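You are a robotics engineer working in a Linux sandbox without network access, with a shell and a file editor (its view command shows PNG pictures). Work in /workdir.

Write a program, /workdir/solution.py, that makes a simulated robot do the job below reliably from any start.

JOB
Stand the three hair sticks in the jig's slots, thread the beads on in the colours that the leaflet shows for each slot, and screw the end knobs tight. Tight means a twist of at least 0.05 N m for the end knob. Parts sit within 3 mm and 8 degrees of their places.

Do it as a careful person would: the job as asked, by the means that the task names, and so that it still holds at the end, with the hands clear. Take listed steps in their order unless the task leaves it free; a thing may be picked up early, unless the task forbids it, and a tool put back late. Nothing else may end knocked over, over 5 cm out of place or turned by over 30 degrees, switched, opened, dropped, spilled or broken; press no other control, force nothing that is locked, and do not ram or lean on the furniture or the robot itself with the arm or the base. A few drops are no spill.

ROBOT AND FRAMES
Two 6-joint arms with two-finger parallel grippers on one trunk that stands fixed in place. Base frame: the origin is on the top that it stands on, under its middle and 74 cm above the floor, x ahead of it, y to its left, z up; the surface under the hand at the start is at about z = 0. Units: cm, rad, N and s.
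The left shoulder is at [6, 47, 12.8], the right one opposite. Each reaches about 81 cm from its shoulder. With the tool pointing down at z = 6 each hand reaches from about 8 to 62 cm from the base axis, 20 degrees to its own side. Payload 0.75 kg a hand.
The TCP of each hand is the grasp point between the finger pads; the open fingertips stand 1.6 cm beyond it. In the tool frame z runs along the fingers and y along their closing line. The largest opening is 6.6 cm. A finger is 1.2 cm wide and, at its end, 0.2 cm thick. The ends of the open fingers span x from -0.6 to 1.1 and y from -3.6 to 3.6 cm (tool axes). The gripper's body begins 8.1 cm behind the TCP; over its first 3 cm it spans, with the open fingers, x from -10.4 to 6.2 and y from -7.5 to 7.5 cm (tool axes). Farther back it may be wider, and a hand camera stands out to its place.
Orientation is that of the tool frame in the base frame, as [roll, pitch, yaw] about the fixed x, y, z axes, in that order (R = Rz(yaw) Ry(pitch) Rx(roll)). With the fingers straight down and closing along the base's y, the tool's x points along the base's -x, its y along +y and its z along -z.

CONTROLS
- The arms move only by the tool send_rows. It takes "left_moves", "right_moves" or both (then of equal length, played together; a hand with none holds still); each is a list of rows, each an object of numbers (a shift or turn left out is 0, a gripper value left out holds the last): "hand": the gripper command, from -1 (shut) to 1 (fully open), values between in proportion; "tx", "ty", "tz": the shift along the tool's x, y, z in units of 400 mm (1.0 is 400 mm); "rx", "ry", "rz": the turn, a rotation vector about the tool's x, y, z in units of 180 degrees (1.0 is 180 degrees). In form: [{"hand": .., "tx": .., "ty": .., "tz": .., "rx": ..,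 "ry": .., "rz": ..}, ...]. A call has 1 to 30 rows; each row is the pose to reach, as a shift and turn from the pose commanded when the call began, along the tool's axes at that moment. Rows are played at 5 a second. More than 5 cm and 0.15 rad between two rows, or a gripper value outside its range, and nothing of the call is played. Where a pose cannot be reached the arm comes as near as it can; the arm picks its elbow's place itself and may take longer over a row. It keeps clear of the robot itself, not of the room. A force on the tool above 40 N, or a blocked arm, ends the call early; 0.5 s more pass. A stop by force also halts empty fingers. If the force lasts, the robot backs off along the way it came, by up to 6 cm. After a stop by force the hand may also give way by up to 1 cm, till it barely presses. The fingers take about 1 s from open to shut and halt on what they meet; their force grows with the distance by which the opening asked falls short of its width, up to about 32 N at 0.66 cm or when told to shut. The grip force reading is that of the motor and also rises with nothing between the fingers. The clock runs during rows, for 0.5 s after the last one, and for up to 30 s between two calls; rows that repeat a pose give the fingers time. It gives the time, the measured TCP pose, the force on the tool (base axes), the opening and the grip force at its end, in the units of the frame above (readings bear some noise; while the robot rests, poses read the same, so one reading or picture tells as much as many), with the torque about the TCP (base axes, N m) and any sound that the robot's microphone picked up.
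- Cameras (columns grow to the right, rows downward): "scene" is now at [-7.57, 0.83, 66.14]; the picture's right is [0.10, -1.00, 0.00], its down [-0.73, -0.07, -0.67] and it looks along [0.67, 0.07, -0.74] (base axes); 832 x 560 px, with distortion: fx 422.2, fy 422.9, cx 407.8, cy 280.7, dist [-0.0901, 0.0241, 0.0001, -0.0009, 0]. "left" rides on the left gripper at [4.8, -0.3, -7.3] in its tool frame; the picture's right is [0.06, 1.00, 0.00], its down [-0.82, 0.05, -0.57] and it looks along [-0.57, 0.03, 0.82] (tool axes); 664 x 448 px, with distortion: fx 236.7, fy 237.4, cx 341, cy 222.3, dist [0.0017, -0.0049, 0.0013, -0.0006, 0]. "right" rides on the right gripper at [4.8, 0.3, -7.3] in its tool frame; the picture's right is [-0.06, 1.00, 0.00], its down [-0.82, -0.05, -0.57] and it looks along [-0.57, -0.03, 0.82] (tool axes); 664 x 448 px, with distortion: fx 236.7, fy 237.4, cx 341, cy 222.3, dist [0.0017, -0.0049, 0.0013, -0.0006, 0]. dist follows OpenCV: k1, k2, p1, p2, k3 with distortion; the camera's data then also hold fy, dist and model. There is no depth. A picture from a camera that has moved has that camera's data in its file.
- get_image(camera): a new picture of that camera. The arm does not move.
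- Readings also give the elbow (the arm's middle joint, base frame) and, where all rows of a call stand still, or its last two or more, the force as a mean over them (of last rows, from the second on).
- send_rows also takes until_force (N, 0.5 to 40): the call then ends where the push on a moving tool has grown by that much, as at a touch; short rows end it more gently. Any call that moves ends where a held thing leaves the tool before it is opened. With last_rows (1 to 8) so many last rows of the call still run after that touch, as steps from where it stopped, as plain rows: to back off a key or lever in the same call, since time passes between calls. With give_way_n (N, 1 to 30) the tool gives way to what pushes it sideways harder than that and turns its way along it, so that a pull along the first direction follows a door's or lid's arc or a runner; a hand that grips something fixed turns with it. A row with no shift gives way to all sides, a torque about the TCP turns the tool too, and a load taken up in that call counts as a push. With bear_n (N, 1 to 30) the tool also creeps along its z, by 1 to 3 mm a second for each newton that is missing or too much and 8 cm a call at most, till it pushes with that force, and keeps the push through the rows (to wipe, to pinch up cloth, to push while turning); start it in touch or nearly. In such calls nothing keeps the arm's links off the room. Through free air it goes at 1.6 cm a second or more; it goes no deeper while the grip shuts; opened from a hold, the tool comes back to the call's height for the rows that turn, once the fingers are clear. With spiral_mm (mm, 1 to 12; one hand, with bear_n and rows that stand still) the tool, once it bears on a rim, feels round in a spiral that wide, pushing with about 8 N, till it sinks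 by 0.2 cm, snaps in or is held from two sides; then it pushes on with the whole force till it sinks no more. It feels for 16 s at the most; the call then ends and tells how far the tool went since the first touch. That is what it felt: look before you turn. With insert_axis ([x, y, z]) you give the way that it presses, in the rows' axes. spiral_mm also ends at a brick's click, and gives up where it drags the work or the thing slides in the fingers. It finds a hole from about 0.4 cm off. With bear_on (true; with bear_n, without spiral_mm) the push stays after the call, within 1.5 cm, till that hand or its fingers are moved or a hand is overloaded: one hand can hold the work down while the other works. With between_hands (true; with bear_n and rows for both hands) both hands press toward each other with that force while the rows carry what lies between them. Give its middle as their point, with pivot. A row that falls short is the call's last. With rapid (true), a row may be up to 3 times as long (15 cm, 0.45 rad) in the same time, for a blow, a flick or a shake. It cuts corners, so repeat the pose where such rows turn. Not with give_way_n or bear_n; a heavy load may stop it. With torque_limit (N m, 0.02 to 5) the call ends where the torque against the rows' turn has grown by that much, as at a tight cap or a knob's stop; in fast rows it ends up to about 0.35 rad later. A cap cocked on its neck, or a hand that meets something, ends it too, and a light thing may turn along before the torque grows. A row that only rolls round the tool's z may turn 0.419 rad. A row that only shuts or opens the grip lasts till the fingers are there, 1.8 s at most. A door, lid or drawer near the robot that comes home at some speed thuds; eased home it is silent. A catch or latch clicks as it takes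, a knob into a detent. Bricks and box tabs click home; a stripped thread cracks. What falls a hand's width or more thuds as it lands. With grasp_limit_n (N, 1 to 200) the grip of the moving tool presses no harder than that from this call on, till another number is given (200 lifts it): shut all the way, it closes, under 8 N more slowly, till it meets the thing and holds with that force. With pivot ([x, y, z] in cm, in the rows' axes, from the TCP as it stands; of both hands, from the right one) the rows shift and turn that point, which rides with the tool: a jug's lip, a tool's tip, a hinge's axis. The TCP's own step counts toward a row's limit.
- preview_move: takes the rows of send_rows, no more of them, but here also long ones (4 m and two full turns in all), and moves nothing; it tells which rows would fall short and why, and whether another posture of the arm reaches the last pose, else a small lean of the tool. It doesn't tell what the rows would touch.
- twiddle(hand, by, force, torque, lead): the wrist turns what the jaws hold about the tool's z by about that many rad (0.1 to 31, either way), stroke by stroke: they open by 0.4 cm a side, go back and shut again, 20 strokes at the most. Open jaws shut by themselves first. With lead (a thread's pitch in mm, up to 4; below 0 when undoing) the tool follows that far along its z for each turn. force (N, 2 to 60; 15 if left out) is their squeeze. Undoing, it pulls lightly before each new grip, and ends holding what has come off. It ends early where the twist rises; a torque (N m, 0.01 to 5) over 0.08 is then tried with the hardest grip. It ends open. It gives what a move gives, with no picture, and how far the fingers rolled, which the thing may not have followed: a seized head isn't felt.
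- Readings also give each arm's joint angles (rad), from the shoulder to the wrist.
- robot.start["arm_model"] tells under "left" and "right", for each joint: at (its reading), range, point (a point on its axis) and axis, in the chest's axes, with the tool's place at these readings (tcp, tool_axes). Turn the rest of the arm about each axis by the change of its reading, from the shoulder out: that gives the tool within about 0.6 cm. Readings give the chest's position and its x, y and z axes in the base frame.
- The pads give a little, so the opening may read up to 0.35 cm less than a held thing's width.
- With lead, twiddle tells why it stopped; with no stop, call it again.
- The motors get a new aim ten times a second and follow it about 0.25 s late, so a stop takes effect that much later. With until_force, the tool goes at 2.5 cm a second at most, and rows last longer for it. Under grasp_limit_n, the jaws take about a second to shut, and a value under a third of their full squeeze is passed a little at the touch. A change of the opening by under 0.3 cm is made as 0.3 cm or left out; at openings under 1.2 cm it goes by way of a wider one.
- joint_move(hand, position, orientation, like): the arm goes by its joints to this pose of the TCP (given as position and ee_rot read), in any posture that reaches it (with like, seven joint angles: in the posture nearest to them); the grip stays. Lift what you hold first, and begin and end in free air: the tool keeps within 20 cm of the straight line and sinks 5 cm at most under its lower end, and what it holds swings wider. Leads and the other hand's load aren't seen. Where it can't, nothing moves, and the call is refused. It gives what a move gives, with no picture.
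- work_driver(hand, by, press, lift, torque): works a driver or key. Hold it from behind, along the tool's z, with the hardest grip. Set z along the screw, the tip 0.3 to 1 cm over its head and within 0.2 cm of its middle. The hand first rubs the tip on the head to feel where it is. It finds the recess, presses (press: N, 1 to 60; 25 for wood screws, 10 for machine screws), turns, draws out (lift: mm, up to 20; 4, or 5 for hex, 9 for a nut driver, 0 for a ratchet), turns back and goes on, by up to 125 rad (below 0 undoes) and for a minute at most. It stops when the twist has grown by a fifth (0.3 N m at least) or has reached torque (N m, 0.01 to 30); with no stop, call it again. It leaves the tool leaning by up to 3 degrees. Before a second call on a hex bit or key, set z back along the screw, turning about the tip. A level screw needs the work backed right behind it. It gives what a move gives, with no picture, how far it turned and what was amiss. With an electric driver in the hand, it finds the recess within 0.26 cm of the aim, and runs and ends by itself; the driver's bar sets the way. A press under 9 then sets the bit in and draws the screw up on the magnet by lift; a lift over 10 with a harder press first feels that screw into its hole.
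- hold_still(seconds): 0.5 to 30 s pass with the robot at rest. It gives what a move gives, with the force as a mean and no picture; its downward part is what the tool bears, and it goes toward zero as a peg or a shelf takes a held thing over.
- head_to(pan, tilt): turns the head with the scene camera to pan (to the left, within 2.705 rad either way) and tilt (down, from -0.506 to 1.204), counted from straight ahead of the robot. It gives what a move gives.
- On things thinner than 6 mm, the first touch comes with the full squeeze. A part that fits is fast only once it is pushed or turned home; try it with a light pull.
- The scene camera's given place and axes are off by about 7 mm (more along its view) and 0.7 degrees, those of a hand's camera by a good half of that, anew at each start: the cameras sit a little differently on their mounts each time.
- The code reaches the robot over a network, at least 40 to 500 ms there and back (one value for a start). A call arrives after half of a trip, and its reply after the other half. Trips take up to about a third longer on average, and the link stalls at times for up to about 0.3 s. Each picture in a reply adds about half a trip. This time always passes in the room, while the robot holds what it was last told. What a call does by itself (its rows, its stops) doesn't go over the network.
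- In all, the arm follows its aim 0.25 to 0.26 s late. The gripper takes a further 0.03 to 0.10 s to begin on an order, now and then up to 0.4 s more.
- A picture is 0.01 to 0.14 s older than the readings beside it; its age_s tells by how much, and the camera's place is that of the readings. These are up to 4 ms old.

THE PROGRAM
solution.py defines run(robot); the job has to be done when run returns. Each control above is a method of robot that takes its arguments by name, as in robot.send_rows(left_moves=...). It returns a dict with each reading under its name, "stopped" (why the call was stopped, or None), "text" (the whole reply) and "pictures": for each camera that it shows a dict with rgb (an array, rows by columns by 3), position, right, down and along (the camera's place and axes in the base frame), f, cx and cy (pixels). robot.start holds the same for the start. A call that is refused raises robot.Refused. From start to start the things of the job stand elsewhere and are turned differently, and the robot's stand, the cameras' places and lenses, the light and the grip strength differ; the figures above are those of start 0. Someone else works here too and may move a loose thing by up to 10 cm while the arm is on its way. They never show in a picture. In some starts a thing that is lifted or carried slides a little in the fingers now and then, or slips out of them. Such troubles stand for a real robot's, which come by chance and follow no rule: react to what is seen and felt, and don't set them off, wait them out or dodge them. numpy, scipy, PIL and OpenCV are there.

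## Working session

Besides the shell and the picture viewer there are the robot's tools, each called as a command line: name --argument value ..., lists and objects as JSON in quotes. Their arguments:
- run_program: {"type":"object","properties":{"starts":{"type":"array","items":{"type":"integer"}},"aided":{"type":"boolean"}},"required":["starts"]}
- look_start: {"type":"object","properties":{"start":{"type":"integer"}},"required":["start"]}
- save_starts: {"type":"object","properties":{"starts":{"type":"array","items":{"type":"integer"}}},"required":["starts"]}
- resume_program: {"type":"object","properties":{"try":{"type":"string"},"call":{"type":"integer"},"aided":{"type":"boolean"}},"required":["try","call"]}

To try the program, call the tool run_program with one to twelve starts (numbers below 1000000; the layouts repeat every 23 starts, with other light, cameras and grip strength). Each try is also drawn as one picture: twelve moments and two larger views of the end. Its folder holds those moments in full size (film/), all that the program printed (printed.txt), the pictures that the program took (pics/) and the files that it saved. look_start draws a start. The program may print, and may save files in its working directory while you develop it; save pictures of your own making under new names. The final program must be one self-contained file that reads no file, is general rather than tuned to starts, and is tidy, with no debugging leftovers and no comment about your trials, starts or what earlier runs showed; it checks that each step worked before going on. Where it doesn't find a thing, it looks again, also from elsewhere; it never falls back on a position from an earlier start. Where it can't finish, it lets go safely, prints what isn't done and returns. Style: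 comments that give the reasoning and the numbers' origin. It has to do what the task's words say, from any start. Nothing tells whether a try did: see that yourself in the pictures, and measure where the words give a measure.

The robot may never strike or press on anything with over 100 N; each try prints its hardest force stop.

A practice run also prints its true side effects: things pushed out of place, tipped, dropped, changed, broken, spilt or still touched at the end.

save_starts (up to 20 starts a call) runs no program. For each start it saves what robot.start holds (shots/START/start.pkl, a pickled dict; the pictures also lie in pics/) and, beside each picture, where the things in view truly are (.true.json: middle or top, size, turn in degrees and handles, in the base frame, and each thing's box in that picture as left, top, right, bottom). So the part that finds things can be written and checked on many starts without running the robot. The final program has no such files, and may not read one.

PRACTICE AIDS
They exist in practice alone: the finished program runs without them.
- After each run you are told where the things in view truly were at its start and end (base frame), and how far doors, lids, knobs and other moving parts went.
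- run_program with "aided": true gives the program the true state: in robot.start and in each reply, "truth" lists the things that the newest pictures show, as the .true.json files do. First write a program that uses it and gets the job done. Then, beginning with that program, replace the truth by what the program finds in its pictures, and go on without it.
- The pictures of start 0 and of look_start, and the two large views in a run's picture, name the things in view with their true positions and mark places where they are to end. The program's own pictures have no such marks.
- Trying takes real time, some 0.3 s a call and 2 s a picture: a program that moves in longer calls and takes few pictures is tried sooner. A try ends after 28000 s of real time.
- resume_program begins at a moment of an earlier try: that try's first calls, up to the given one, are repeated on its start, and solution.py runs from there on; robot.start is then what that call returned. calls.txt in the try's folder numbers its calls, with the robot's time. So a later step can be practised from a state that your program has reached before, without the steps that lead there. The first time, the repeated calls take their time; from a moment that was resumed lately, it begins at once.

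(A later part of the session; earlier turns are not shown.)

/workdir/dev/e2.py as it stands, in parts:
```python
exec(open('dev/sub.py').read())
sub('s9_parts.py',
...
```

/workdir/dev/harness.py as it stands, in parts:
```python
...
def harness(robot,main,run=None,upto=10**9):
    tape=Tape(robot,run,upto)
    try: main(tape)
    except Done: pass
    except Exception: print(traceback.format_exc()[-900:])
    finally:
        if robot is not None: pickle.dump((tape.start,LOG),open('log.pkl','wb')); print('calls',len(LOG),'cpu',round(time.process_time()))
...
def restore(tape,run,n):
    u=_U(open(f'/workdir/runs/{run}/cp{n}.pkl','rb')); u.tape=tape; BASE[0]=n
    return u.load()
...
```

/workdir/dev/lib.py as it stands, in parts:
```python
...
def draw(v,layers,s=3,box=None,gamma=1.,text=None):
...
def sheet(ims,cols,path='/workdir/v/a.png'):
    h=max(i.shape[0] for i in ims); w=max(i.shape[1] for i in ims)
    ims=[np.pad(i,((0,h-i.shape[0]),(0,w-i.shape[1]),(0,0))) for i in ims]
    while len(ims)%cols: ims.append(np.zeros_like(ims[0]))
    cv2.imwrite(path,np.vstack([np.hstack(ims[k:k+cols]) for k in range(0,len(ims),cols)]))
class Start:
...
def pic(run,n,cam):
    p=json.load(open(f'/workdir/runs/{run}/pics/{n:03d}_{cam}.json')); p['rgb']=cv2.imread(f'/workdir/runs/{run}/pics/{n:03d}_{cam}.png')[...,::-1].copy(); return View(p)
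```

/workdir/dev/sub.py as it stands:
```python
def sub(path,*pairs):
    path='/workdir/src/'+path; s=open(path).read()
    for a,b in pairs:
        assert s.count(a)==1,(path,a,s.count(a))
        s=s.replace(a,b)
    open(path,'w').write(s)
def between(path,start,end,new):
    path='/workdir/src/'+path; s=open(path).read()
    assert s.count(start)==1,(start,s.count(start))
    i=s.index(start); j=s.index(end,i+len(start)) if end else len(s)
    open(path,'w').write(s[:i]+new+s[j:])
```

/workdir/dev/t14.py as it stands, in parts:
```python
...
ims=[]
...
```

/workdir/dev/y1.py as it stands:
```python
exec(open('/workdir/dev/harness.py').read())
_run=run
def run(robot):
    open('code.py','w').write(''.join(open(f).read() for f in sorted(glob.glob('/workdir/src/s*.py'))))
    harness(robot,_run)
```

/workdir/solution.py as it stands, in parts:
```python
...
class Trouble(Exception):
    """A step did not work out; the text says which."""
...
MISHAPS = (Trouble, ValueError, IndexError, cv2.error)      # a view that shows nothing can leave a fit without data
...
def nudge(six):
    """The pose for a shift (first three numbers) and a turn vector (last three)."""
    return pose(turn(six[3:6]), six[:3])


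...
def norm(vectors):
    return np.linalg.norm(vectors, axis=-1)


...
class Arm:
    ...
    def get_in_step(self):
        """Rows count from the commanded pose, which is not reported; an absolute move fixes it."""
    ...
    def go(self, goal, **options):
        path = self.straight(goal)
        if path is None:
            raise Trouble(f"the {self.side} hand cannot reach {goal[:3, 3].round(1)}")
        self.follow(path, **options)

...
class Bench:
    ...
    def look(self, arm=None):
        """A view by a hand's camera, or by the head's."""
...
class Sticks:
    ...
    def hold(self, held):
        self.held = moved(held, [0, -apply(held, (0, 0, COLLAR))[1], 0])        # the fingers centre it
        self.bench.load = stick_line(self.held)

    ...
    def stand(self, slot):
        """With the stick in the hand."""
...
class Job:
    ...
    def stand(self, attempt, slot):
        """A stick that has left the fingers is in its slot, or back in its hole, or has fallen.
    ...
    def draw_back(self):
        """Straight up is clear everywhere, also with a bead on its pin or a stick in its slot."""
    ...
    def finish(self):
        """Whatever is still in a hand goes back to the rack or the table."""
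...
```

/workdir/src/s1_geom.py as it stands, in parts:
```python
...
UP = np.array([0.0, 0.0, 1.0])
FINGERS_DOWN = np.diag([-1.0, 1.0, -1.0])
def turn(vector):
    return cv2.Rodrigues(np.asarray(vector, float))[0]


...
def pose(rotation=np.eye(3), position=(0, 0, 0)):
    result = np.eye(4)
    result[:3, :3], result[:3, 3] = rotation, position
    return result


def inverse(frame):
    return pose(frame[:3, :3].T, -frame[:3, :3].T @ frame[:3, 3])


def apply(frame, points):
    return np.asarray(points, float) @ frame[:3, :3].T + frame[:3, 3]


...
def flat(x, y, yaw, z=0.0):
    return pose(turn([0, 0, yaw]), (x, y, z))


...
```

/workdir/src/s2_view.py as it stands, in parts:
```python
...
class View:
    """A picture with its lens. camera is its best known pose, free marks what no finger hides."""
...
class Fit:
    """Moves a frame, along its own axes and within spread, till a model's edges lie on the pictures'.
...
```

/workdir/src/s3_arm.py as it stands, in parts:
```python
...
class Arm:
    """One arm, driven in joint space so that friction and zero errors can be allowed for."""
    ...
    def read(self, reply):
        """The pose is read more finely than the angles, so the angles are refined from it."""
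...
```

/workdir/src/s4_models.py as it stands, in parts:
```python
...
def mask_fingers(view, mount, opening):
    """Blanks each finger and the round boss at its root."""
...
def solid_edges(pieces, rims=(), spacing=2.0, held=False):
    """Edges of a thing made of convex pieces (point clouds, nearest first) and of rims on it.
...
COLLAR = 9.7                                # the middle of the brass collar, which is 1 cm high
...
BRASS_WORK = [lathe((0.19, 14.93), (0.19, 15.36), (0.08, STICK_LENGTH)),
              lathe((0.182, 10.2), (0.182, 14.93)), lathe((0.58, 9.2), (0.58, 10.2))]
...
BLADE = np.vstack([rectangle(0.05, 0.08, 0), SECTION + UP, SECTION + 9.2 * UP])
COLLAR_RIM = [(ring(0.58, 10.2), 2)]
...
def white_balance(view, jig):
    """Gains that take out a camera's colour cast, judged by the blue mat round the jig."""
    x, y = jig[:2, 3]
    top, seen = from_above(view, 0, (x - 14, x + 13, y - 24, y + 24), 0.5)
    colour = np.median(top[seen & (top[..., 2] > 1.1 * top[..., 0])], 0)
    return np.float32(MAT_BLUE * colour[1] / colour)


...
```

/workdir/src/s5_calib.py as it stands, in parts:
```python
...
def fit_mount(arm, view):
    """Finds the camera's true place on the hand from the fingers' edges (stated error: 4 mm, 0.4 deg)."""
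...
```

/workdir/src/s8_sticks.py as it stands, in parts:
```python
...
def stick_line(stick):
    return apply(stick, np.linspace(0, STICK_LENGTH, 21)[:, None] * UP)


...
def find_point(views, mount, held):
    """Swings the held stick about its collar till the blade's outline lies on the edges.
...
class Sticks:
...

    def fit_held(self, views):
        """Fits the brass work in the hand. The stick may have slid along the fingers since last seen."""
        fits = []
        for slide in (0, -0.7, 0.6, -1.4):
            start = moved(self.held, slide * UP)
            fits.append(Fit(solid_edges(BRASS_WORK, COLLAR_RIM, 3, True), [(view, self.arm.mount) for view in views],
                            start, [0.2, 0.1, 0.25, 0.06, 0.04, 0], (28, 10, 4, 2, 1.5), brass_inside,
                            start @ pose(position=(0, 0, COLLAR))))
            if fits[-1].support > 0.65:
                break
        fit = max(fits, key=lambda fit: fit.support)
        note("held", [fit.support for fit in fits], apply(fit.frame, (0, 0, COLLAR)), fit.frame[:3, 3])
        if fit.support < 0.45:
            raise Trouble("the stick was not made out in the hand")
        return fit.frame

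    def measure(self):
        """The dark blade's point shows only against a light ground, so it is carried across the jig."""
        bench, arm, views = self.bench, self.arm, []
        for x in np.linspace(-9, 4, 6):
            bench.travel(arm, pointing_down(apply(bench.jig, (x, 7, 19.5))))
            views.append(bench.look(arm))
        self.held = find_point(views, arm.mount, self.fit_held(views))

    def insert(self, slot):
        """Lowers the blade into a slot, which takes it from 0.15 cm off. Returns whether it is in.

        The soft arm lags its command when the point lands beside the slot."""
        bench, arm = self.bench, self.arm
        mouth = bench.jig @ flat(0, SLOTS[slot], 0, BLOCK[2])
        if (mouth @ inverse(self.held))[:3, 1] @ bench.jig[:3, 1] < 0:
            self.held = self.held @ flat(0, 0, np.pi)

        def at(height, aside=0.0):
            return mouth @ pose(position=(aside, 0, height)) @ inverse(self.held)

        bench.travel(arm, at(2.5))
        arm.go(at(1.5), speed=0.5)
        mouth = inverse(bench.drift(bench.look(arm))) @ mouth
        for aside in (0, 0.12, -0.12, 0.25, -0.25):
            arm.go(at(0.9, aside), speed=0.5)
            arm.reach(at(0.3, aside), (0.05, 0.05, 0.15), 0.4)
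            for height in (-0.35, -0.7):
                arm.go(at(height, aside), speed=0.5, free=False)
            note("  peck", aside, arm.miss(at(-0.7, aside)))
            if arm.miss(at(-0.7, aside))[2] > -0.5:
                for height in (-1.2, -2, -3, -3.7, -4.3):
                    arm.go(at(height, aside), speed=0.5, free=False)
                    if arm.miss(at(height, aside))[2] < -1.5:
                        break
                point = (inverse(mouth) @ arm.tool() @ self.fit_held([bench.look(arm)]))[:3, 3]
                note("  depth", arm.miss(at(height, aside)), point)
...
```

```bash
cd /workdir; cat > dev/k16.py <<'E'
exec(open('/workdir/dev/lib.py').read())
def note(*a): pass
run='050_start136'; start=pickle.load(open('shots/136/start.pkl','rb'))
arm=Arm(Start(start),'left'); v=View(start['pictures']['left']); print(fit_mount(arm,v))
g=white_balance(pic(run,17,'left'),flat(33,17,0))
def load(n):
    v=pic(run,n,'left'); v.image*=g; mask_fingers(v,arm.mount,1.1); return v
held=pose(FINGERS_DOWN,(0.2,0,0.75+COLLAR)); ims=[]
if __name__=='__main__':
  for n in (158,165,199,210,244,262,279,288):
    v=load(n); row=[]; fits=[]
    for sw in (0,.2,.4,.6,.8,-.2):
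        c=pose(position=apply(held,(0,0,COLLAR))); s=c@pose(turn([0,sw,0]))@inverse(c)@held
        f=Fit(solid_edges(BRASS_WORK, COLLAR_RIM, 3, True), [(v,arm.mount)],s,[0.2, 0.1, 0.25, 0.06, 0.04, 0], (28, 10, 4, 2, 1.5), brass_inside,s@pose(position=(0,0,COLLAR)))
        fits.append(f); row.append('%.2f(%.0f,%.0f)'%(f.support,*np.degrees(-f.frame[:2,2])))
    f=max(fits,key=lambda f:f.support); print(n,*row,apply(f.frame,(0,0,COLLAR)))
    E=solid_edges(BRASS_WORK+[BLADE],COLLAR_RIM,4,True)
    ims.append(draw(v,[E(v,inverse(arm.mount)@x.frame)[1] for x in (f,fits[0])],1.6,(275,20,400,448),text=str(n)))
  sheet(ims,8)
E
python dev/k16.py
```

```text
True
158 0.83(0,-0) 0.57(10,0) 0.60(23,1) 0.58(32,1) 0.53(41,1) 0.64(-8,0) [ 0.22 -0.    0.52]
165 0.84(0,-0) 0.60(10,-1) 0.62(23,1) 0.53(33,-2) 0.58(41,-2) 0.65(-8,0) [ 0.22 -0.    0.52]
199 0.39(1,6) 0.45(13,8) 0.55(22,9) 0.52(31,10) 0.43(39,10) 0.33(-10,3) [0.12 0.11 0.8 ]
210 0.43(1,4) 0.48(13,6) 0.57(22,7) 0.60(31,8) 0.54(41,8) 0.30(-11,4) [0.36 0.1  0.68]
244 0.38(1,4) 0.56(14,6) 0.57(23,7) 0.59(30,7) 0.46(40,7) 0.33(-12,2) [0.36 0.09 0.69]
262 0.32(1,1) 0.40(13,2) 0.46(23,3) 0.49(33,3) 0.51(41,4) 0.24(-12,1) [0.46 0.07 0.87]
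279 0.26(0,1) 0.30(11,1) 0.42(24,2) 0.51(33,2) 0.56(41,3) 0.29(-11,2) [0.42 0.05 0.86]
288 0.47(2,1) 0.49(11,1) 0.46(22,1) 0.39(32,1) 0.50(41,3) 0.24(-12,1) [0.37 0.06 0.9 ]
```

View /workdir/v/a.png

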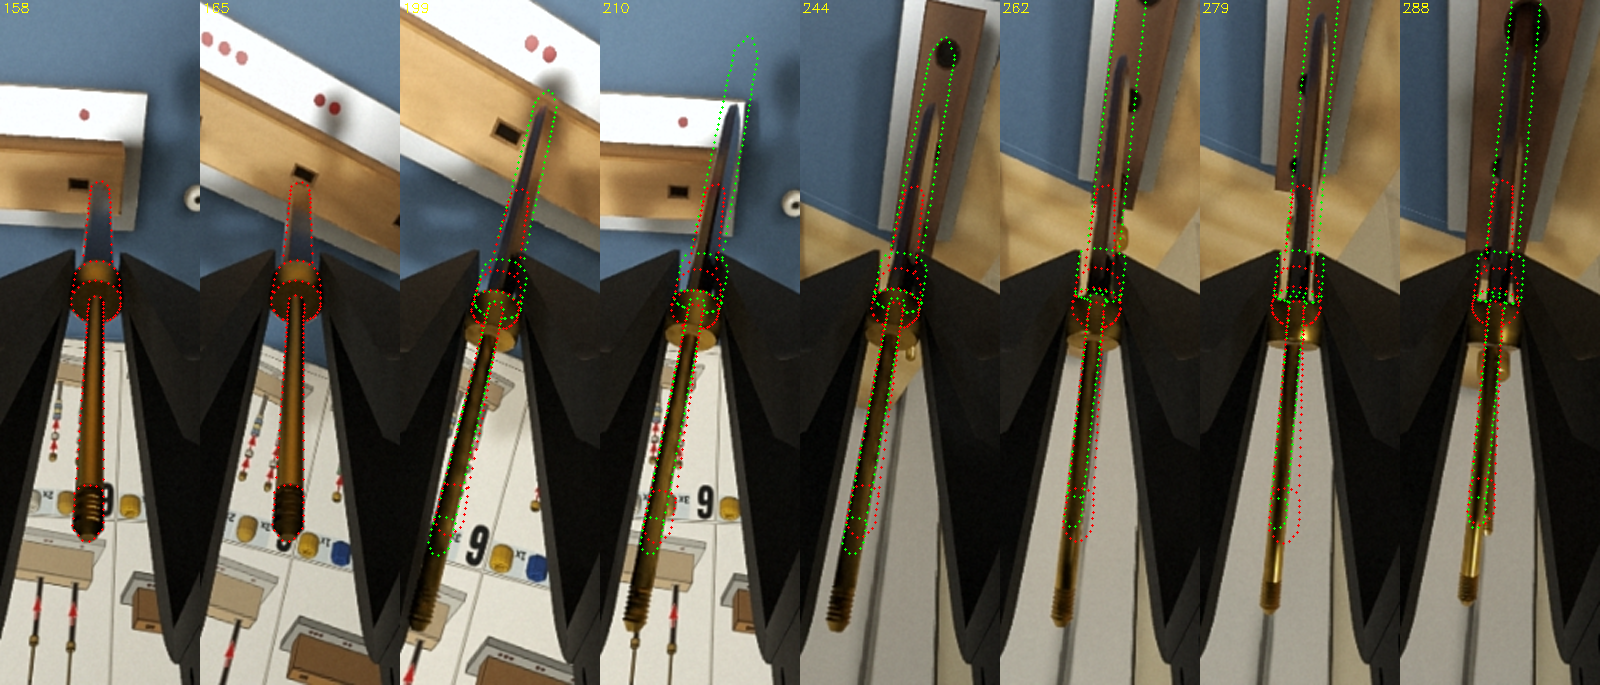

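```bash
cd /workdir; grep -h "held \[" runs/04[0-7]*/notes.txt runs/03[2-9]*/notes.txt | sed 's/.*held \(\[[^]]*\]\).*/\1/' | sort | uniq -c | awk '{$1=$1; printf "%s; ",$0}'; echo; cat > dev/k17.py <<'E'
__name__='x'; exec(open('/workdir/dev/k16.py').read())
import time
def fit_held(held,views):
    def fit(start):
        return Fit(solid_edges(BRASS_WORK, COLLAR_RIM, 3, True), [(view, arm.mount) for view in views], start,
                   [0.2, 0.1, 0.25, 0.06, 0.06, 0], (28, 10, 4, 2, 1.5), brass_inside, start @ pose(position=(0, 0, COLLAR)))
    collar=pose(position=apply(held,(0,0,COLLAR))); fits=[]
    for sw,slide in itertools.product((0,.2,-.2,.4,-.4,.6,-.6),(0,-.7,.6,-1.4)):
        fits.append(fit(collar@pose(turn([0,sw,0]),slide*UP)@inverse(collar)@held))
        if fits[-1].support>.75: break
    best=sorted(fits,key=lambda f:-f.support)[:3]
    if best[0].support<=.75: best+=[fit(f.frame) for f in best]
    return max(best,key=lambda f:f.support),len(fits)
for n in (158,165,199,210,244,262,279,288):
    v=load(n); t=time.time(); f,k=fit_held(held,[v]); print(n,k,'%.2f(%.0f,%.0f)'%(f.support,*np.degrees(-f.frame[:2,2])),apply(f.frame,(0,0,COLLAR)),round(time.time()-t,1))
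    E=solid_edges(BRASS_WORK+[BLADE],COLLAR_RIM,4,True)
    ims.append(draw(v,[E(v,inverse(arm.mount)@f.frame)[1]],1.6,(275,20,400,448),text=str(n)))
sheet(ims,8)
E
python dev/k17.py
```

```text
1 [0.51 0.37 0.51 0.33]; 1 [0.58 0.41 0.59 0.45]; 1 [0.67]; 1 [0.68]; 1 [0.69]; 2 [0.70]; 3 [0.71]; 6 [0.72]; 4 [0.73]; 6 [0.74]; 9 [0.75]; 3 [0.76]; 7 [0.77]; 2 [0.78]; 6 [0.79]; 7 [0.80]; 5 [0.81]; 11 [0.82]; 4 [0.83]; 6 [0.84]; 5 [0.85]; 3 [0.86]; 4 [0.87]; 1 [0.88]; 1 [0.89]; 
True
158 1 0.83(0,-0) [ 0.23 -0.    0.52] 0.2
165 1 0.84(0,-0) [ 0.23 -0.    0.52] 0.2
199 14 0.77(21,9) [-0.27 -0.04 -0.04] 2.0
210 6 0.84(19,7) [-0.29 -0.04 -0.01] 1.1
244 6 0.83(18,6) [-0.25 -0.04 -0.07] 1.0
262 28 0.75(31,3) [-0.27 -0.01 -0.13] 1.9
279 24 0.76(36,2) [-0.19 -0.01 -0.35] 1.5
288 28 0.77(38,3) [-0.45  0.   -0.04] 3.2
```

View /workdir/v/a.png

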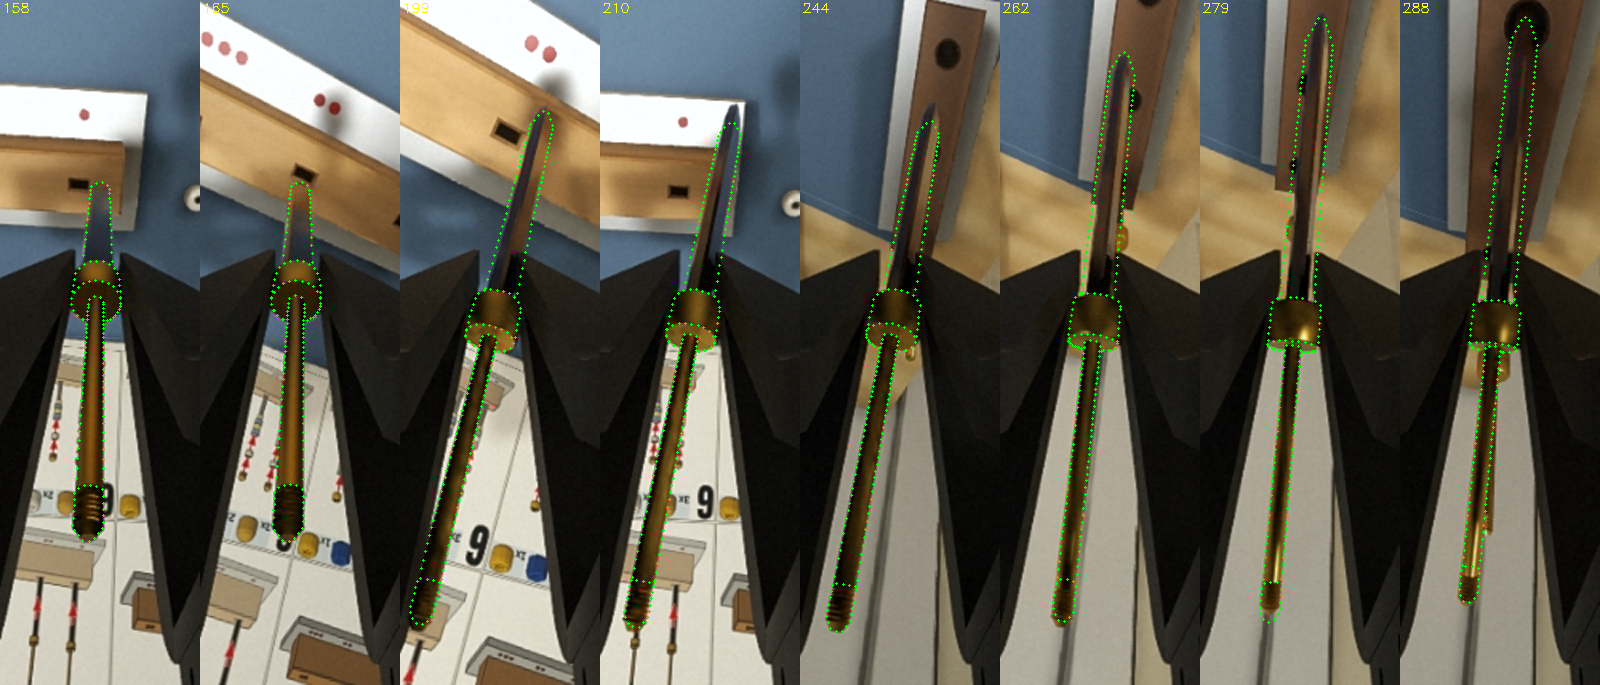

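```bash
cd /workdir; cp -r src hist/src_c; cat > dev/e3.py <<'E'
exec(open('dev/sub.py').read())
s=open('src/s8_sticks.py').read()
a=s.index('    def fit_held(self, views):'); b=s.index('    def measure(self):')
s=s[:a]+'''    def fit_held(self, views):
        """Fits the brass work in the hand. Since last seen the stick may have slid and swung between the pads.

        At its true pose 0.7 to 0.9 of the outline lies on edges; the pin's sides alone give up to 0.65."""
        def fit_from(start):
            return Fit(solid_edges(BRASS_WORK, COLLAR_RIM, 3, True), [(view, self.arm.mount) for view in views],
                       start, [0.2, 0.1, 0.25, 0.06, 0.05, 0], (28, 10, 4, 2, 1.5), brass_inside,
                       start @ pose(position=(0, 0, COLLAR)))

        collar, fits = pose(position=apply(self.held, (0, 0, COLLAR))), []
        for angle, slide in itertools.product((0, 0.2, -0.2, 0.4, -0.4, 0.6, -0.6), (0, -0.7, 0.6, -1.4)):
            fits.append(fit_from(collar @ nudge([0, 0, slide, 0, angle, 0]) @ inverse(collar) @ self.held))
            if fits[-1].support > 0.7:
                break
        fits.sort(key=lambda fit: -fit.support)
        if len(fits) > 1:                   # a fit is held back towards a start that was far off
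            fits += [fit_from(fit.frame) for fit in fits[:3]]
        fit = max(fits, key=lambda fit: fit.support)
        note("held", len(fits), fit.support, apply(fit.frame, (0, 0, COLLAR)), fit.frame[:3, 3])
        if fit.support < 0.45:
            raise Trouble("the stick was not made out in the hand")
        return fit.frame

    def has_shifted(self):
        """The brass work tells the collar's place to 0.1, but the point's only to 0.4."""
        ends = [(0, 0, COLLAR), (0, 0, 0)]
        shifts = norm(apply(self.fit_held([self.bench.look(self.arm)]), ends) - apply(self.held, ends))
        note("shifted", shifts)
        return shifts[0] > 0.25 or shifts[1] > 0.9

'''+s[b:]
open('src/s8_sticks.py','w').write(s)
sub('s8_sticks.py',
('''        The soft arm lags its command when the point lands beside the slot."""''',
 '''        The soft arm lags its command when the point lands beside the slot, unless the stick gives way instead."""'''),
('''            arm.go(at(0.9, aside), speed=0.5)
''','''            arm.go(at(0.9, aside), speed=0.5)
            if aside and self.has_shifted():
                break
'''),
('''        self.held = find_point(views, arm.mount, self.fit_held(views))
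''','''        self.held = find_point(views, arm.mount, self.fit_held(views))
        bench.load = stick_line(self.held)
'''))
E
python dev/e3.py; cp dev/y1.py solution.py
```

```text
(no output)
```

run_program --starts '[136]'

```text
start 136: the program ran to its end; ended at 1689 s after 991 calls; force stops 0; side effects: none; picture: runs/052_start136/film.png
truly, at the start (base frame, cm): hair stick middle [35.4, 42.8, 8.6], turned -49.0 degrees; green bead middle [18.8, -0.7, 0.6], turned -62.0 degrees; white bead middle [34.8, 30.6, 0.6], turned -21.0 degrees; pink bead middle [43.3, 5.5, 0.6], turned -3.0 degrees; white bead middle [24.1, 2.8, 0.6], turned -178.0 degrees; hair stick middle [39.7, 44.4, 8.6], turned -114.0 degrees; blue bead middle [24.0, 9.0, 0.6], turned -148.0 degrees; yellow bead middle [17.7, -5.7, 0.6], turned -11.0 degrees; blue bead middle [40.9, 9.1, 0.6], turned -63.0 degrees; white bead middle [43.5, 1.6, 0.6], turned -176.0 degrees; hair stick middle [44.4, 45.9, 8.6], turned -4.0 degrees; pink bead middle [28.7, 41.3, 0.6], turned 55.0 degrees; green bead middle [21.1, 19.0, 0.6], turned -78.0 degrees; yellow bead middle [20.5, 28.7, 0.6], turned 173.0 degrees; pink bead middle [13.4, 17.5, 0.6], turned -100.0 degrees; end knob middle [27.6, 1.1, 0.7], turned -76.0 degrees
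truly, at the end (base frame, cm): hair stick middle [33.1, 11.2, 9.0], turned -88.0 degrees; green bead middle [33.2, 11.2, 13.2], turned -4.0 degrees; white bead middle [33.1, 17.0, 15.6], turned -59.0 degrees; pink bead middle [33.1, 11.2, 12.0], turned 55.0 degrees; white bead middle [32.9, 22.8, 15.6], turned -176.0 degrees; hair stick middle [33.0, 17.0, 9.0], turned -90.0 degrees; blue bead middle [33.1, 17.0, 14.4], turned -121.0 degrees; yellow bead middle [33.1, 17.0, 13.2], turned 63.0 degrees; blue bead middle [33.1, 17.0, 12.0], turned 0.0 degrees; white bead middle [32.9, 22.8, 13.2], turned 122.0 degrees; hair stick middle [33.0, 22.8, 9.0], turned -93.0 degrees; pink bead middle [32.9, 22.8, 14.4], turned 52.0 degrees; green bead middle [33.0, 22.8, 12.0], turned -3.0 degrees; yellow bead middle [33.2, 11.2, 14.4], turned -147.0 degrees; pink bead middle [33.2, 11.2, 15.6], turned -33.0 degrees; end knob middle [33.0, 22.8, 16.9], turned -27.0 degrees
The job is done.
calls 991 cpu 45
```

```bash
cd /workdir; cp hist/built_c.py solution.py; sed -n '1,/thread bead 1 in slot 1/p' runs/052_start136/notes.txt | grep -E "==|turn|held|point|drift|peck|depth|shifted|calib" | cut -c1-170; grep -h -E "peck" runs/047*/notes.txt runs/04[0-4]*/notes.txt runs/034*/notes.txt | awk '{print $3}' | sort | uniq -c
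```

```text
0| == find the kit and read the leaflet 0.00 0
24| calibrated 7 7 [ 0.36 -0.1   0.07 -1.46 -0.71 -0.31] [1.45 1.37 0.  ]
28| == stand a stick in slot 3 46.50 28
64| turn 39 0.03 [0.96 0.96 1.02 0.96 0.84 0.79 0.58 0.43 0.72 0.79 0.88 1.  ]
76| held 1 0.82 [0.24 0.   0.55] [ 0.14 -0.03 10.25]
76| point [-0.04 -0.08] 0.91
79| drift 0.88 270 [ 0.24  0.05 -0.21  0.01 -0.    0.05]
85|   peck 0 [-0.    0.   -0.08]
91| held 1 0.80 [0.24 0.   0.55] [ 0.23 -0.03 10.25]
91|   depth [-0.02 -0.07 -0.02] [-0.05  0.08 -4.28]
95| == stand a stick in slot 2 128.90 95
131| turn 156 0.03 [0.7  0.79 0.85 1.   0.99 0.97 1.01 0.98 0.88 0.83 0.68 0.44]
143| held 1 0.80 [ 0.22 -0.    0.73] [-0.   -0.06 10.42]
143| point [0.04 0.04] 0.89
146| drift 0.89 257 [-0.29  0.16  0.15 -0.04 -0.01 -0.02]
153|   peck 0 [-0.11 -0.25 -0.83]
155| held 1 0.81 [0.23 0.01 0.67] [ 0.09  0.24 10.37]
155| shifted [0.06 0.27]
158|   peck 0.12 [ 0.02 -0.05 -0.14]
164| held 1 0.82 [0.24 0.01 0.65] [ 0.2   0.4  10.34]
164|   depth [ 0.06 -0.19 -0.37] [-0.09  0.08 -3.85]
168| == stand a stick in slot 1 218.80 168
204| turn 86 0.04 [0.93 0.82 0.77 0.48 0.44 0.72 0.79 0.88 1.01 0.97 0.96 1.02]
216| held 1 0.82 [0.26 0.   0.52] [ 0.14 -0.01 10.22]
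216| point [0.06 0.06] 0.82
219| drift 0.98 164 [-0.46 -0.16  0.06  0.03 -0.07  0.11]
223|   peck 0 [-0.   -0.02 -0.11]
229| held 31 0.67 [0.28 0.01 0.45] [ 0.16  0.01 10.15]
229|   depth [-0.04  0.03 -0.04] [ 0.02 -0.08 -4.2 ]
233| == thread bead 1 in slot 1 304.20 233
     33 0
```

```bash
cd /workdir; cat > dev/r9.py <<'E'
exec(open('/workdir/dev/harness.py').read())
def main(tape):
    job=restore(tape,'052_start136',95); b=job.bench; s=job.sticks
    for arm in b.arms: arm.read(tape.start); arm.command=arm.q.copy(); arm.in_step=False
    b.left.get_in_step(); b.parked.discard(b.left)
    s.home=s.mouths[1]; b.room.things.pop(('racked',1)); s.hold(pose(FINGERS_DOWN,(0.2,0,0.55+COLLAR))@flat(0,0,np.radians(156)))
    for attempt in range(1,9):
        try:
            job.draw_back(); job.stand(attempt,1); print('stood at attempt',attempt); break
        except Lost as t: print('lost',t); break
        except (*MISHAPS,tape.Refused) as t: print('trouble',t); note('TROUBLE',t,traceback.format_exc()[-300:])
    job.finish()
def run(robot): harness(robot,main)
E
cp dev/r9.py solution.py
```

```text
(no output)
```

resume_program --try "runs/050_start136" --call 175

```text
start 136: the program ran to its end; ended at 387 s after 158 calls; force stops 0; side effects: hs stick1 is still touched; picture: runs/053_start136/film.png
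truly, at the start (base frame, cm): hair stick middle [35.4, 42.8, 8.6], turned -49.0 degrees; green bead middle [18.8, -0.7, 0.6], turned -62.0 degrees; white bead middle [34.8, 30.6, 0.6], turned -21.0 degrees; pink bead middle [43.3, 5.5, 0.6], turned -3.0 degrees; white bead middle [24.1, 2.8, 0.6], turned -178.0 degrees; hair stick middle [39.7, 44.4, 8.6], turned -114.0 degrees; blue bead middle [24.0, 9.0, 0.6], turned -148.0 degrees; yellow bead middle [17.7, -5.7, 0.6], turned -11.0 degrees; blue bead middle [40.9, 9.1, 0.6], turned -63.0 degrees; white bead middle [43.5, 1.6, 0.6], turned -176.0 degrees; hair stick middle [44.4, 45.9, 8.6], turned -4.0 degrees; pink bead middle [28.7, 41.3, 0.6], turned 55.0 degrees; green bead middle [21.1, 19.0, 0.6], turned -78.0 degrees; yellow bead middle [20.5, 28.7, 0.6], turned 173.0 degrees; pink bead middle [13.4, 17.5, 0.6], turned -100.0 degrees; end knob middle [27.6, 1.1, 0.7], turned -76.0 degrees
truly, at the end (base frame, cm): hair stick middle [33.1, 11.1, 9.0], turned -89.0 degrees; green bead middle [18.8, -0.7, 0.6], turned -62.0 degrees; white bead middle [34.8, 30.6, 0.6], turned -21.0 degrees; pink bead middle [43.3, 5.5, 0.6], turned -3.0 degrees; white bead middle [24.1, 2.8, 0.6], turned -178.0 degrees; hair stick middle [2.7, 9.0, 42.0], turned 169.0 degrees; blue bead middle [24.0, 9.0, 0.6], turned -148.0 degrees; yellow bead middle [17.7, -5.7, 0.6], turned -11.0 degrees; blue bead middle [40.9, 9.1, 0.6], turned -63.0 degrees; white bead middle [43.5, 1.6, 0.6], turned -176.0 degrees; hair stick middle [44.4, 45.9, 8.6], turned -4.0 degrees; pink bead middle [28.7, 41.3, 0.6], turned 55.0 degrees; yellow bead middle [20.5, 28.7, 0.6], turned 173.0 degrees; pink bead middle [13.4, 17.5, 0.6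], turned -100.0 degrees; end knob middle [27.6, 1.1, 0.7], turned -76.0 degrees; end knob middle [32.5, -5.0, 0.7], turned -77.0 degrees
trouble the blade was not made out
trouble no clear way for the left hand to [20.7 12.5 10.9]
trouble the blade was not made out
trouble no clear way for the left hand to [20.7 12.5 10.8]
trouble the blade was not made out
trouble no clear way for the left hand to [20.7 12.5 10.7]
trouble the blade was not made out
trouble no clear way for the left hand to [20.7 12.5 10.7]
Traceback (most recent call last):
  File "<string>", line 49, in harness
  File "solution.py", line 12, in main
    job.finish()
    ~~~~~~~~~~^^
  File "/workdir/src/s9z_run.py", line 116, in finish
    self.rescue.to_rack()
    ~~~~~~~~~~~~~~~~~~~^^
  File "/workdir/src/s8b_fallen.py", line 203, in to_rack
    self.lay_down()
    ~~~~~~~~~~~~~^^
  File "/workdir/src/s8b_fallen.py", line 151, in lay_down
    bench.travel(arm, moved(tool, 5 * UP))
    ~~~~~~~~~~~~^^^^^^^^^^^^^^^^^^^^^^^^^^
  File "/workdir/src/s7_job.py", line 64, in travel
    self.drive(arm, goal, opening, without, margin)
    ~~~~~~~~~~^^^^^^^^^^^^^^^^^^^^^^^^^^^^^^^^^^^^^
  File "/workdir/src/s7_job.py", line 76, in drive
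    raise Trouble(f"no clear way for the {arm.side} hand to {goal[:3, 3].round(1)}")
<run_path>.Trouble: no clear way for the left hand to [20.7 12.5 10.7]

calls 158 cpu 12
```

```bash
cd /workdir; cp hist/built_c.py solution.py; grep -E "^[0-9]+\| (held|point|turn|way out)" runs/053_start136/notes.txt | head -8 | cut -c1-160; cat src/s6_room.py
```

```text
14| held 4 0.84 [-0.35 -0.03  0.13] [3.   1.17 9.15]
14| point [0.48 0.08] 0.66
41| turn 149 0.26 [0.03 0.03 0.03 0.43 0.76 0.83 0.96 0.95 0.96 0.99 0.95 0.87]
53| held 1 0.83 [-0.34 -0.02  0.13] [3.14 1.1  9.12]
53| point [0.4  0.06] 0.68
80| turn 149 0.27 [0.03 0.03 0.03 0.42 0.77 0.83 0.97 0.94 0.96 0.98 0.95 0.87]
92| held 1 0.82 [-0.33 -0.02  0.13] [3.19 1.06 9.1 ]
92| point [0.6 0.2] 0.71


# ---------------------------------------------------------------- keeping clear of things

def box_points(frame, half, gap=0.8):
    """Points on the top and the sides of a box that stands on the table (half depth, half length, top)."""
    lows = np.multiply(half, [-1, -1, 0])
    axes = [np.linspace(low, high, int((high - low) / gap) + 2) for low, high in zip(lows, half)]
    grid = np.stack(np.meshgrid(*axes), -1).reshape(-1, 3)
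    return apply(frame, grid[(np.abs(grid) > np.subtract(half, 1e-6)).any(1)])


def post_points(x, y, radius, top):
    count = max(6, int(8 * radius))
    return np.vstack([ring(radius, z, count) for z in np.linspace(top, 0.3, int(top / 0.7) + 2)]) + [x, y, 0]


def hand_boxes(opening, load):
    """The hand and the points of its load as boxes (x0, x1, y0, y1, z0, z1); its body is padded by 0.6 cm."""
    body = np.array([(-3.3, 3.3, -7.5, 7.5, -11.3, -8.1),       # the fingers' rail
                     (3.0, 6.4, -1.4, 1.4, -9.2, -6.6),         # the camera
                     (-10.6, -3.0, -2.3, 2.3, -14.5, -8.8),     # the box opposite
                     (-3.0, 3.0, -3.0, 3.0, -23.0, -11.3)]) + np.tile([-0.6, 0.6], 3)
    boxes = list(body) + [np.repeat(point, 2) + np.tile([-0.9, 0.9], 3) for point in load]
    for front, back in zip((1.6, 0.8, 0, -1.2, -2.6, -4), (0.8, 0, -1.2, -2.6, -4, -8.1)):
        rise = FINGERTIP - back
        x = max(-0.2 - 0.37 * rise, -3.2), 3.1 if back < -4 else 0.8 + 0.2 * rise
        outer = opening / 2 + min(0.2 + 0.43 * rise, 2.7)
        boxes += [(*x, opening / 2, outer, back, front), (*x, -outer, -opening / 2, back, front)]
    return np.array(boxes)


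def segment_distance(points, a, b):
    share = np.clip((points - a) @ (b - a) / ((b - a) @ (b - a)), 0, 1)
    return norm(points - a - share[:, None] * (b - a))


class Room:
    """What stands on the table, as named point clouds, and ways round it."""

    def __init__(self, arms):
        self.things, self.ledges = {}, {}
        # The head's post and each arm's foot and turret (x, y, radius, top); only the hands can meet these.
        # A foot counts as large as the space that the robot keeps its hands out of, which preview_move tells.
        self.posts = np.array([(0, 0, 5.5, 30)] + [(*arm.shoulder[:2], *size) for arm in arms
                                                   for size in ((10.7, 9), (7.6, 17))])
        self.robot = np.vstack([post_points(*post) for post in self.posts])

    def add_ledge(self, name, frame, half):
        """A box on whose top a fallen part can come to rest."""
        self.things[name], self.ledges[name] = box_points(frame, half), (frame, half)

    def ground(self, point):
        return max([half[2] for frame, half in self.ledges.values()
                    if np.all(np.abs(apply(inverse(frame), point))[:2] < half[:2])], default=0.0)

    def under(self, part):
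        """A part and the ledges that are no higher than its own, which the fingers may come down to."""
        return [part] + [name for name, (_, half) in self.ledges.items() if half[2] <= part.ground]

    def fixtures(self, *without):
        return [cloud for name, cloud in self.things.items() if not isinstance(name, Part) and name not in without]

    def on_robot(self, point):
        return np.any(norm(self.posts[:, :2] - point[:2]) < self.posts[:, 2])

    def floor_gap(self, points):
        """How far the points are, seen from above, from anything that stands on the table."""
        feet = np.vstack([self.robot, *self.things.values()])
        return norm(feet[feet[:, 2] < 6, None, :2] - np.reshape(points, (-1, 3))[:, :2]).min()

    def clearance(self, arm, path, opening, load=(), without=()):
        """The least gap along the path, up to 5 cm. The fingertips may come down to the table.

        The links count as rods of their thickness; the upper arm's root stays over the robot's own foot."""
        things = np.vstack([cloud for name, cloud in self.things.items() if name not in without] + [[(0, 0, 999)]])
        points, tall = np.vstack([things, self.robot + arm.shift]), things[things[:, 2] > 4]
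        boxes, least = hand_boxes(opening, load), 5.0
        middles, halves = (boxes[:, 1::2] + boxes[:, ::2]) / 2, (boxes[:, 1::2] - boxes[:, ::2]) / 2
        for q in path:
            _, joints, tool = arm.chain(q + arm.zero)
            tool, (elbow, wrist) = moved(tool, arm.shift), joints[[2, 4]] + arm.shift
            local = apply(inverse(tool), points)
            local = local[(np.abs(local[:, 0] + 2) < 14) & (np.abs(local[:, 1]) < 13) & (local[:, 2] < 17)]
            if len(local):
                least = min(least, norm(np.maximum(np.abs(local[:, None] - middles) - halves, 0)).min())
            lowest = apply(tool, middles)[:, 2] - halves @ np.abs(tool[2, :3])
            least = min(least, lowest[:4].min(), lowest[-6:].min(),
                        segment_distance(tall, elbow, wrist).min() - 4,
                        segment_distance(tall, wrist + 12 * unit(elbow - wrist), wrist).min() - 6,
                        segment_distance(tall, (arm.shoulder + elbow) / 2, elbow).min() - 4.5)
        return least

    @staticmethod
    def lift(arm, q, height):
        """The way up from q to a height, drawing in towards the shoulder where the reach ends."""
        path, tool = [q], arm.tool(q)
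        while tool[2, 3] < height - 0.01:
            inwards = unit((arm.shoulder - tool[:3, 3]) * [1, 1, 0])
            for pull in (0, 0.5, 1, 2, -1):
                step = moved(tool, min(1.5, height - tool[2, 3]) * (UP + pull * inwards))
                q = arm.solve(step, path[-1])
                if q is not None:
                    break
            else:
                break
            path.append(q)
            tool = step
        return path

    def way_out(self, arm, opening, load, without):
        """The short step, sideways and upwards, that gives a hemmed-in hand the most room."""
        steps = [arm.straight(moved(arm.tool(), shift)) for shift in ring(2.5, 1, 12)]
        return max(filter(None, steps), default=[arm.q],
                   key=lambda path: sum(self.clearance(arm, [q], opening, load, without) for q in path))

    def route(self, arm, goal, opening, load=(), without=(), margin=1.5):
        """Up, across and down to the readings goal, no higher than needed. None if there is no way."""
        def gap(path):
            return self.clearance(arm, path, opening, load, without)

        # Near its ends the way cannot have more room than they have.
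        best, (up_margin, down_margin) = (0.4, None), np.clip([gap([arm.q]) - 0.2, gap([goal]) - 0.2], 0.05, margin)
        for height in (0, 9, 14, 20, 24, 28, 33):
            up, down = self.lift(arm, arm.q, height), self.lift(arm, goal, height)[::-1]
            count = int(np.abs((down[0] - up[-1]) * [50, 50, 35, 15, 15, 8]).max() / 1.5) + 2
            across = np.linspace(up[-1], down[0], count)
            if min(arm.tool(q)[2, 3] for q in across[::3]) < min(5, arm.tool()[2, 3], arm.tool(goal)[2, 3]) - 0.5:
                continue
            spare = min(gap(up) / up_margin, gap(across) / margin, gap(down) / down_margin)
            if spare > best[0]:
                best = spare, up + list(across) + down
            if spare >= 1:
                break
        return best[1]
```

```bash
cd /workdir && md5sum solution.py hist/built_c.py && ls src dev hist && wc -l src/* solution.py
```

```text
82956f30c33a92a6bf0b1e80fde99ade  solution.py
82956f30c33a92a6bf0b1e80fde99ade  hist/built_c.py
dev:
a1.py
a2.py
a3.py
a4.py
a5.py
a6.py
arm.py
base.py
build.py
bw.pkl
cal.py
d1.py
d2.py
d3.py
d4.py
e1.py
e2.py
e3.py
e4.py
ends.py
f0.py
f1.py
f10.py
f11.py
f12.py
f2.py
f3.py
f4.py
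f5.py
f6.py
f7.py
f8.py
f8b.py
f9.py
g1.py
g2.py
g3.py
g4.py
g5.py
g6.py
g7.py
g8.py
h1.py
harness.py
k10.py
k11.py
k12.py
k13.py
k14.py
k15.py
k16.py
k17.py
k9.py
leaf.pkl
lib.py
p1.py
p5.py
pins.pkl
pins022.pkl
r1.py
r2.py
r3.py
r9.py
rec.py
resume.txt
sub.py
t1.py
t10.py
t11.py
t12.py
t13.py
t14.py
t15.py
t2.py
t3.py
t4.py
t5.py
t6.py
t7.py
t8.py
t9.py
thr.pkl
vis.py
x1.py
x2.py
x3.py
x4.py
x5.py
x6.py
x7.py
x8.py
y1.py
y2.py
y3.py
y4.py
y5.py
z1.py
z2.py
z3.py
z4.py
z5.py
z6.py
z7.py

hist:
022.py
built_a.py
built_b.py
built_c.py
src_29_0915
src_b
src_c

src:
s1_geom.py
s2_view.py
s3_arm.py
s4_models.py
s4b_find.py
s5_calib.py
s6_room.py
s7_job.py
s7b_leaflet.py
s8_sticks.py
s8b_fallen.py
s9_parts.py
s9b_pins.py
s9z_run.py
   112 src/s1_geom.py
   137 src/s2_view.py
   193 src/s3_arm.py
   274 src/s4_models.py
    75 src/s4b_find.py
    85 src/s5_calib.py
   135 src/s6_room.py
   198 src/s7_job.py
    57 src/s7b_leaflet.py
   254 src/s8_sticks.py
   204 src/s8b_fallen.py
   374 src/s9_parts.py
   251 src/s9b_pins.py
   131 src/s9z_run.py
  2418 solution.py
  4898 total
```

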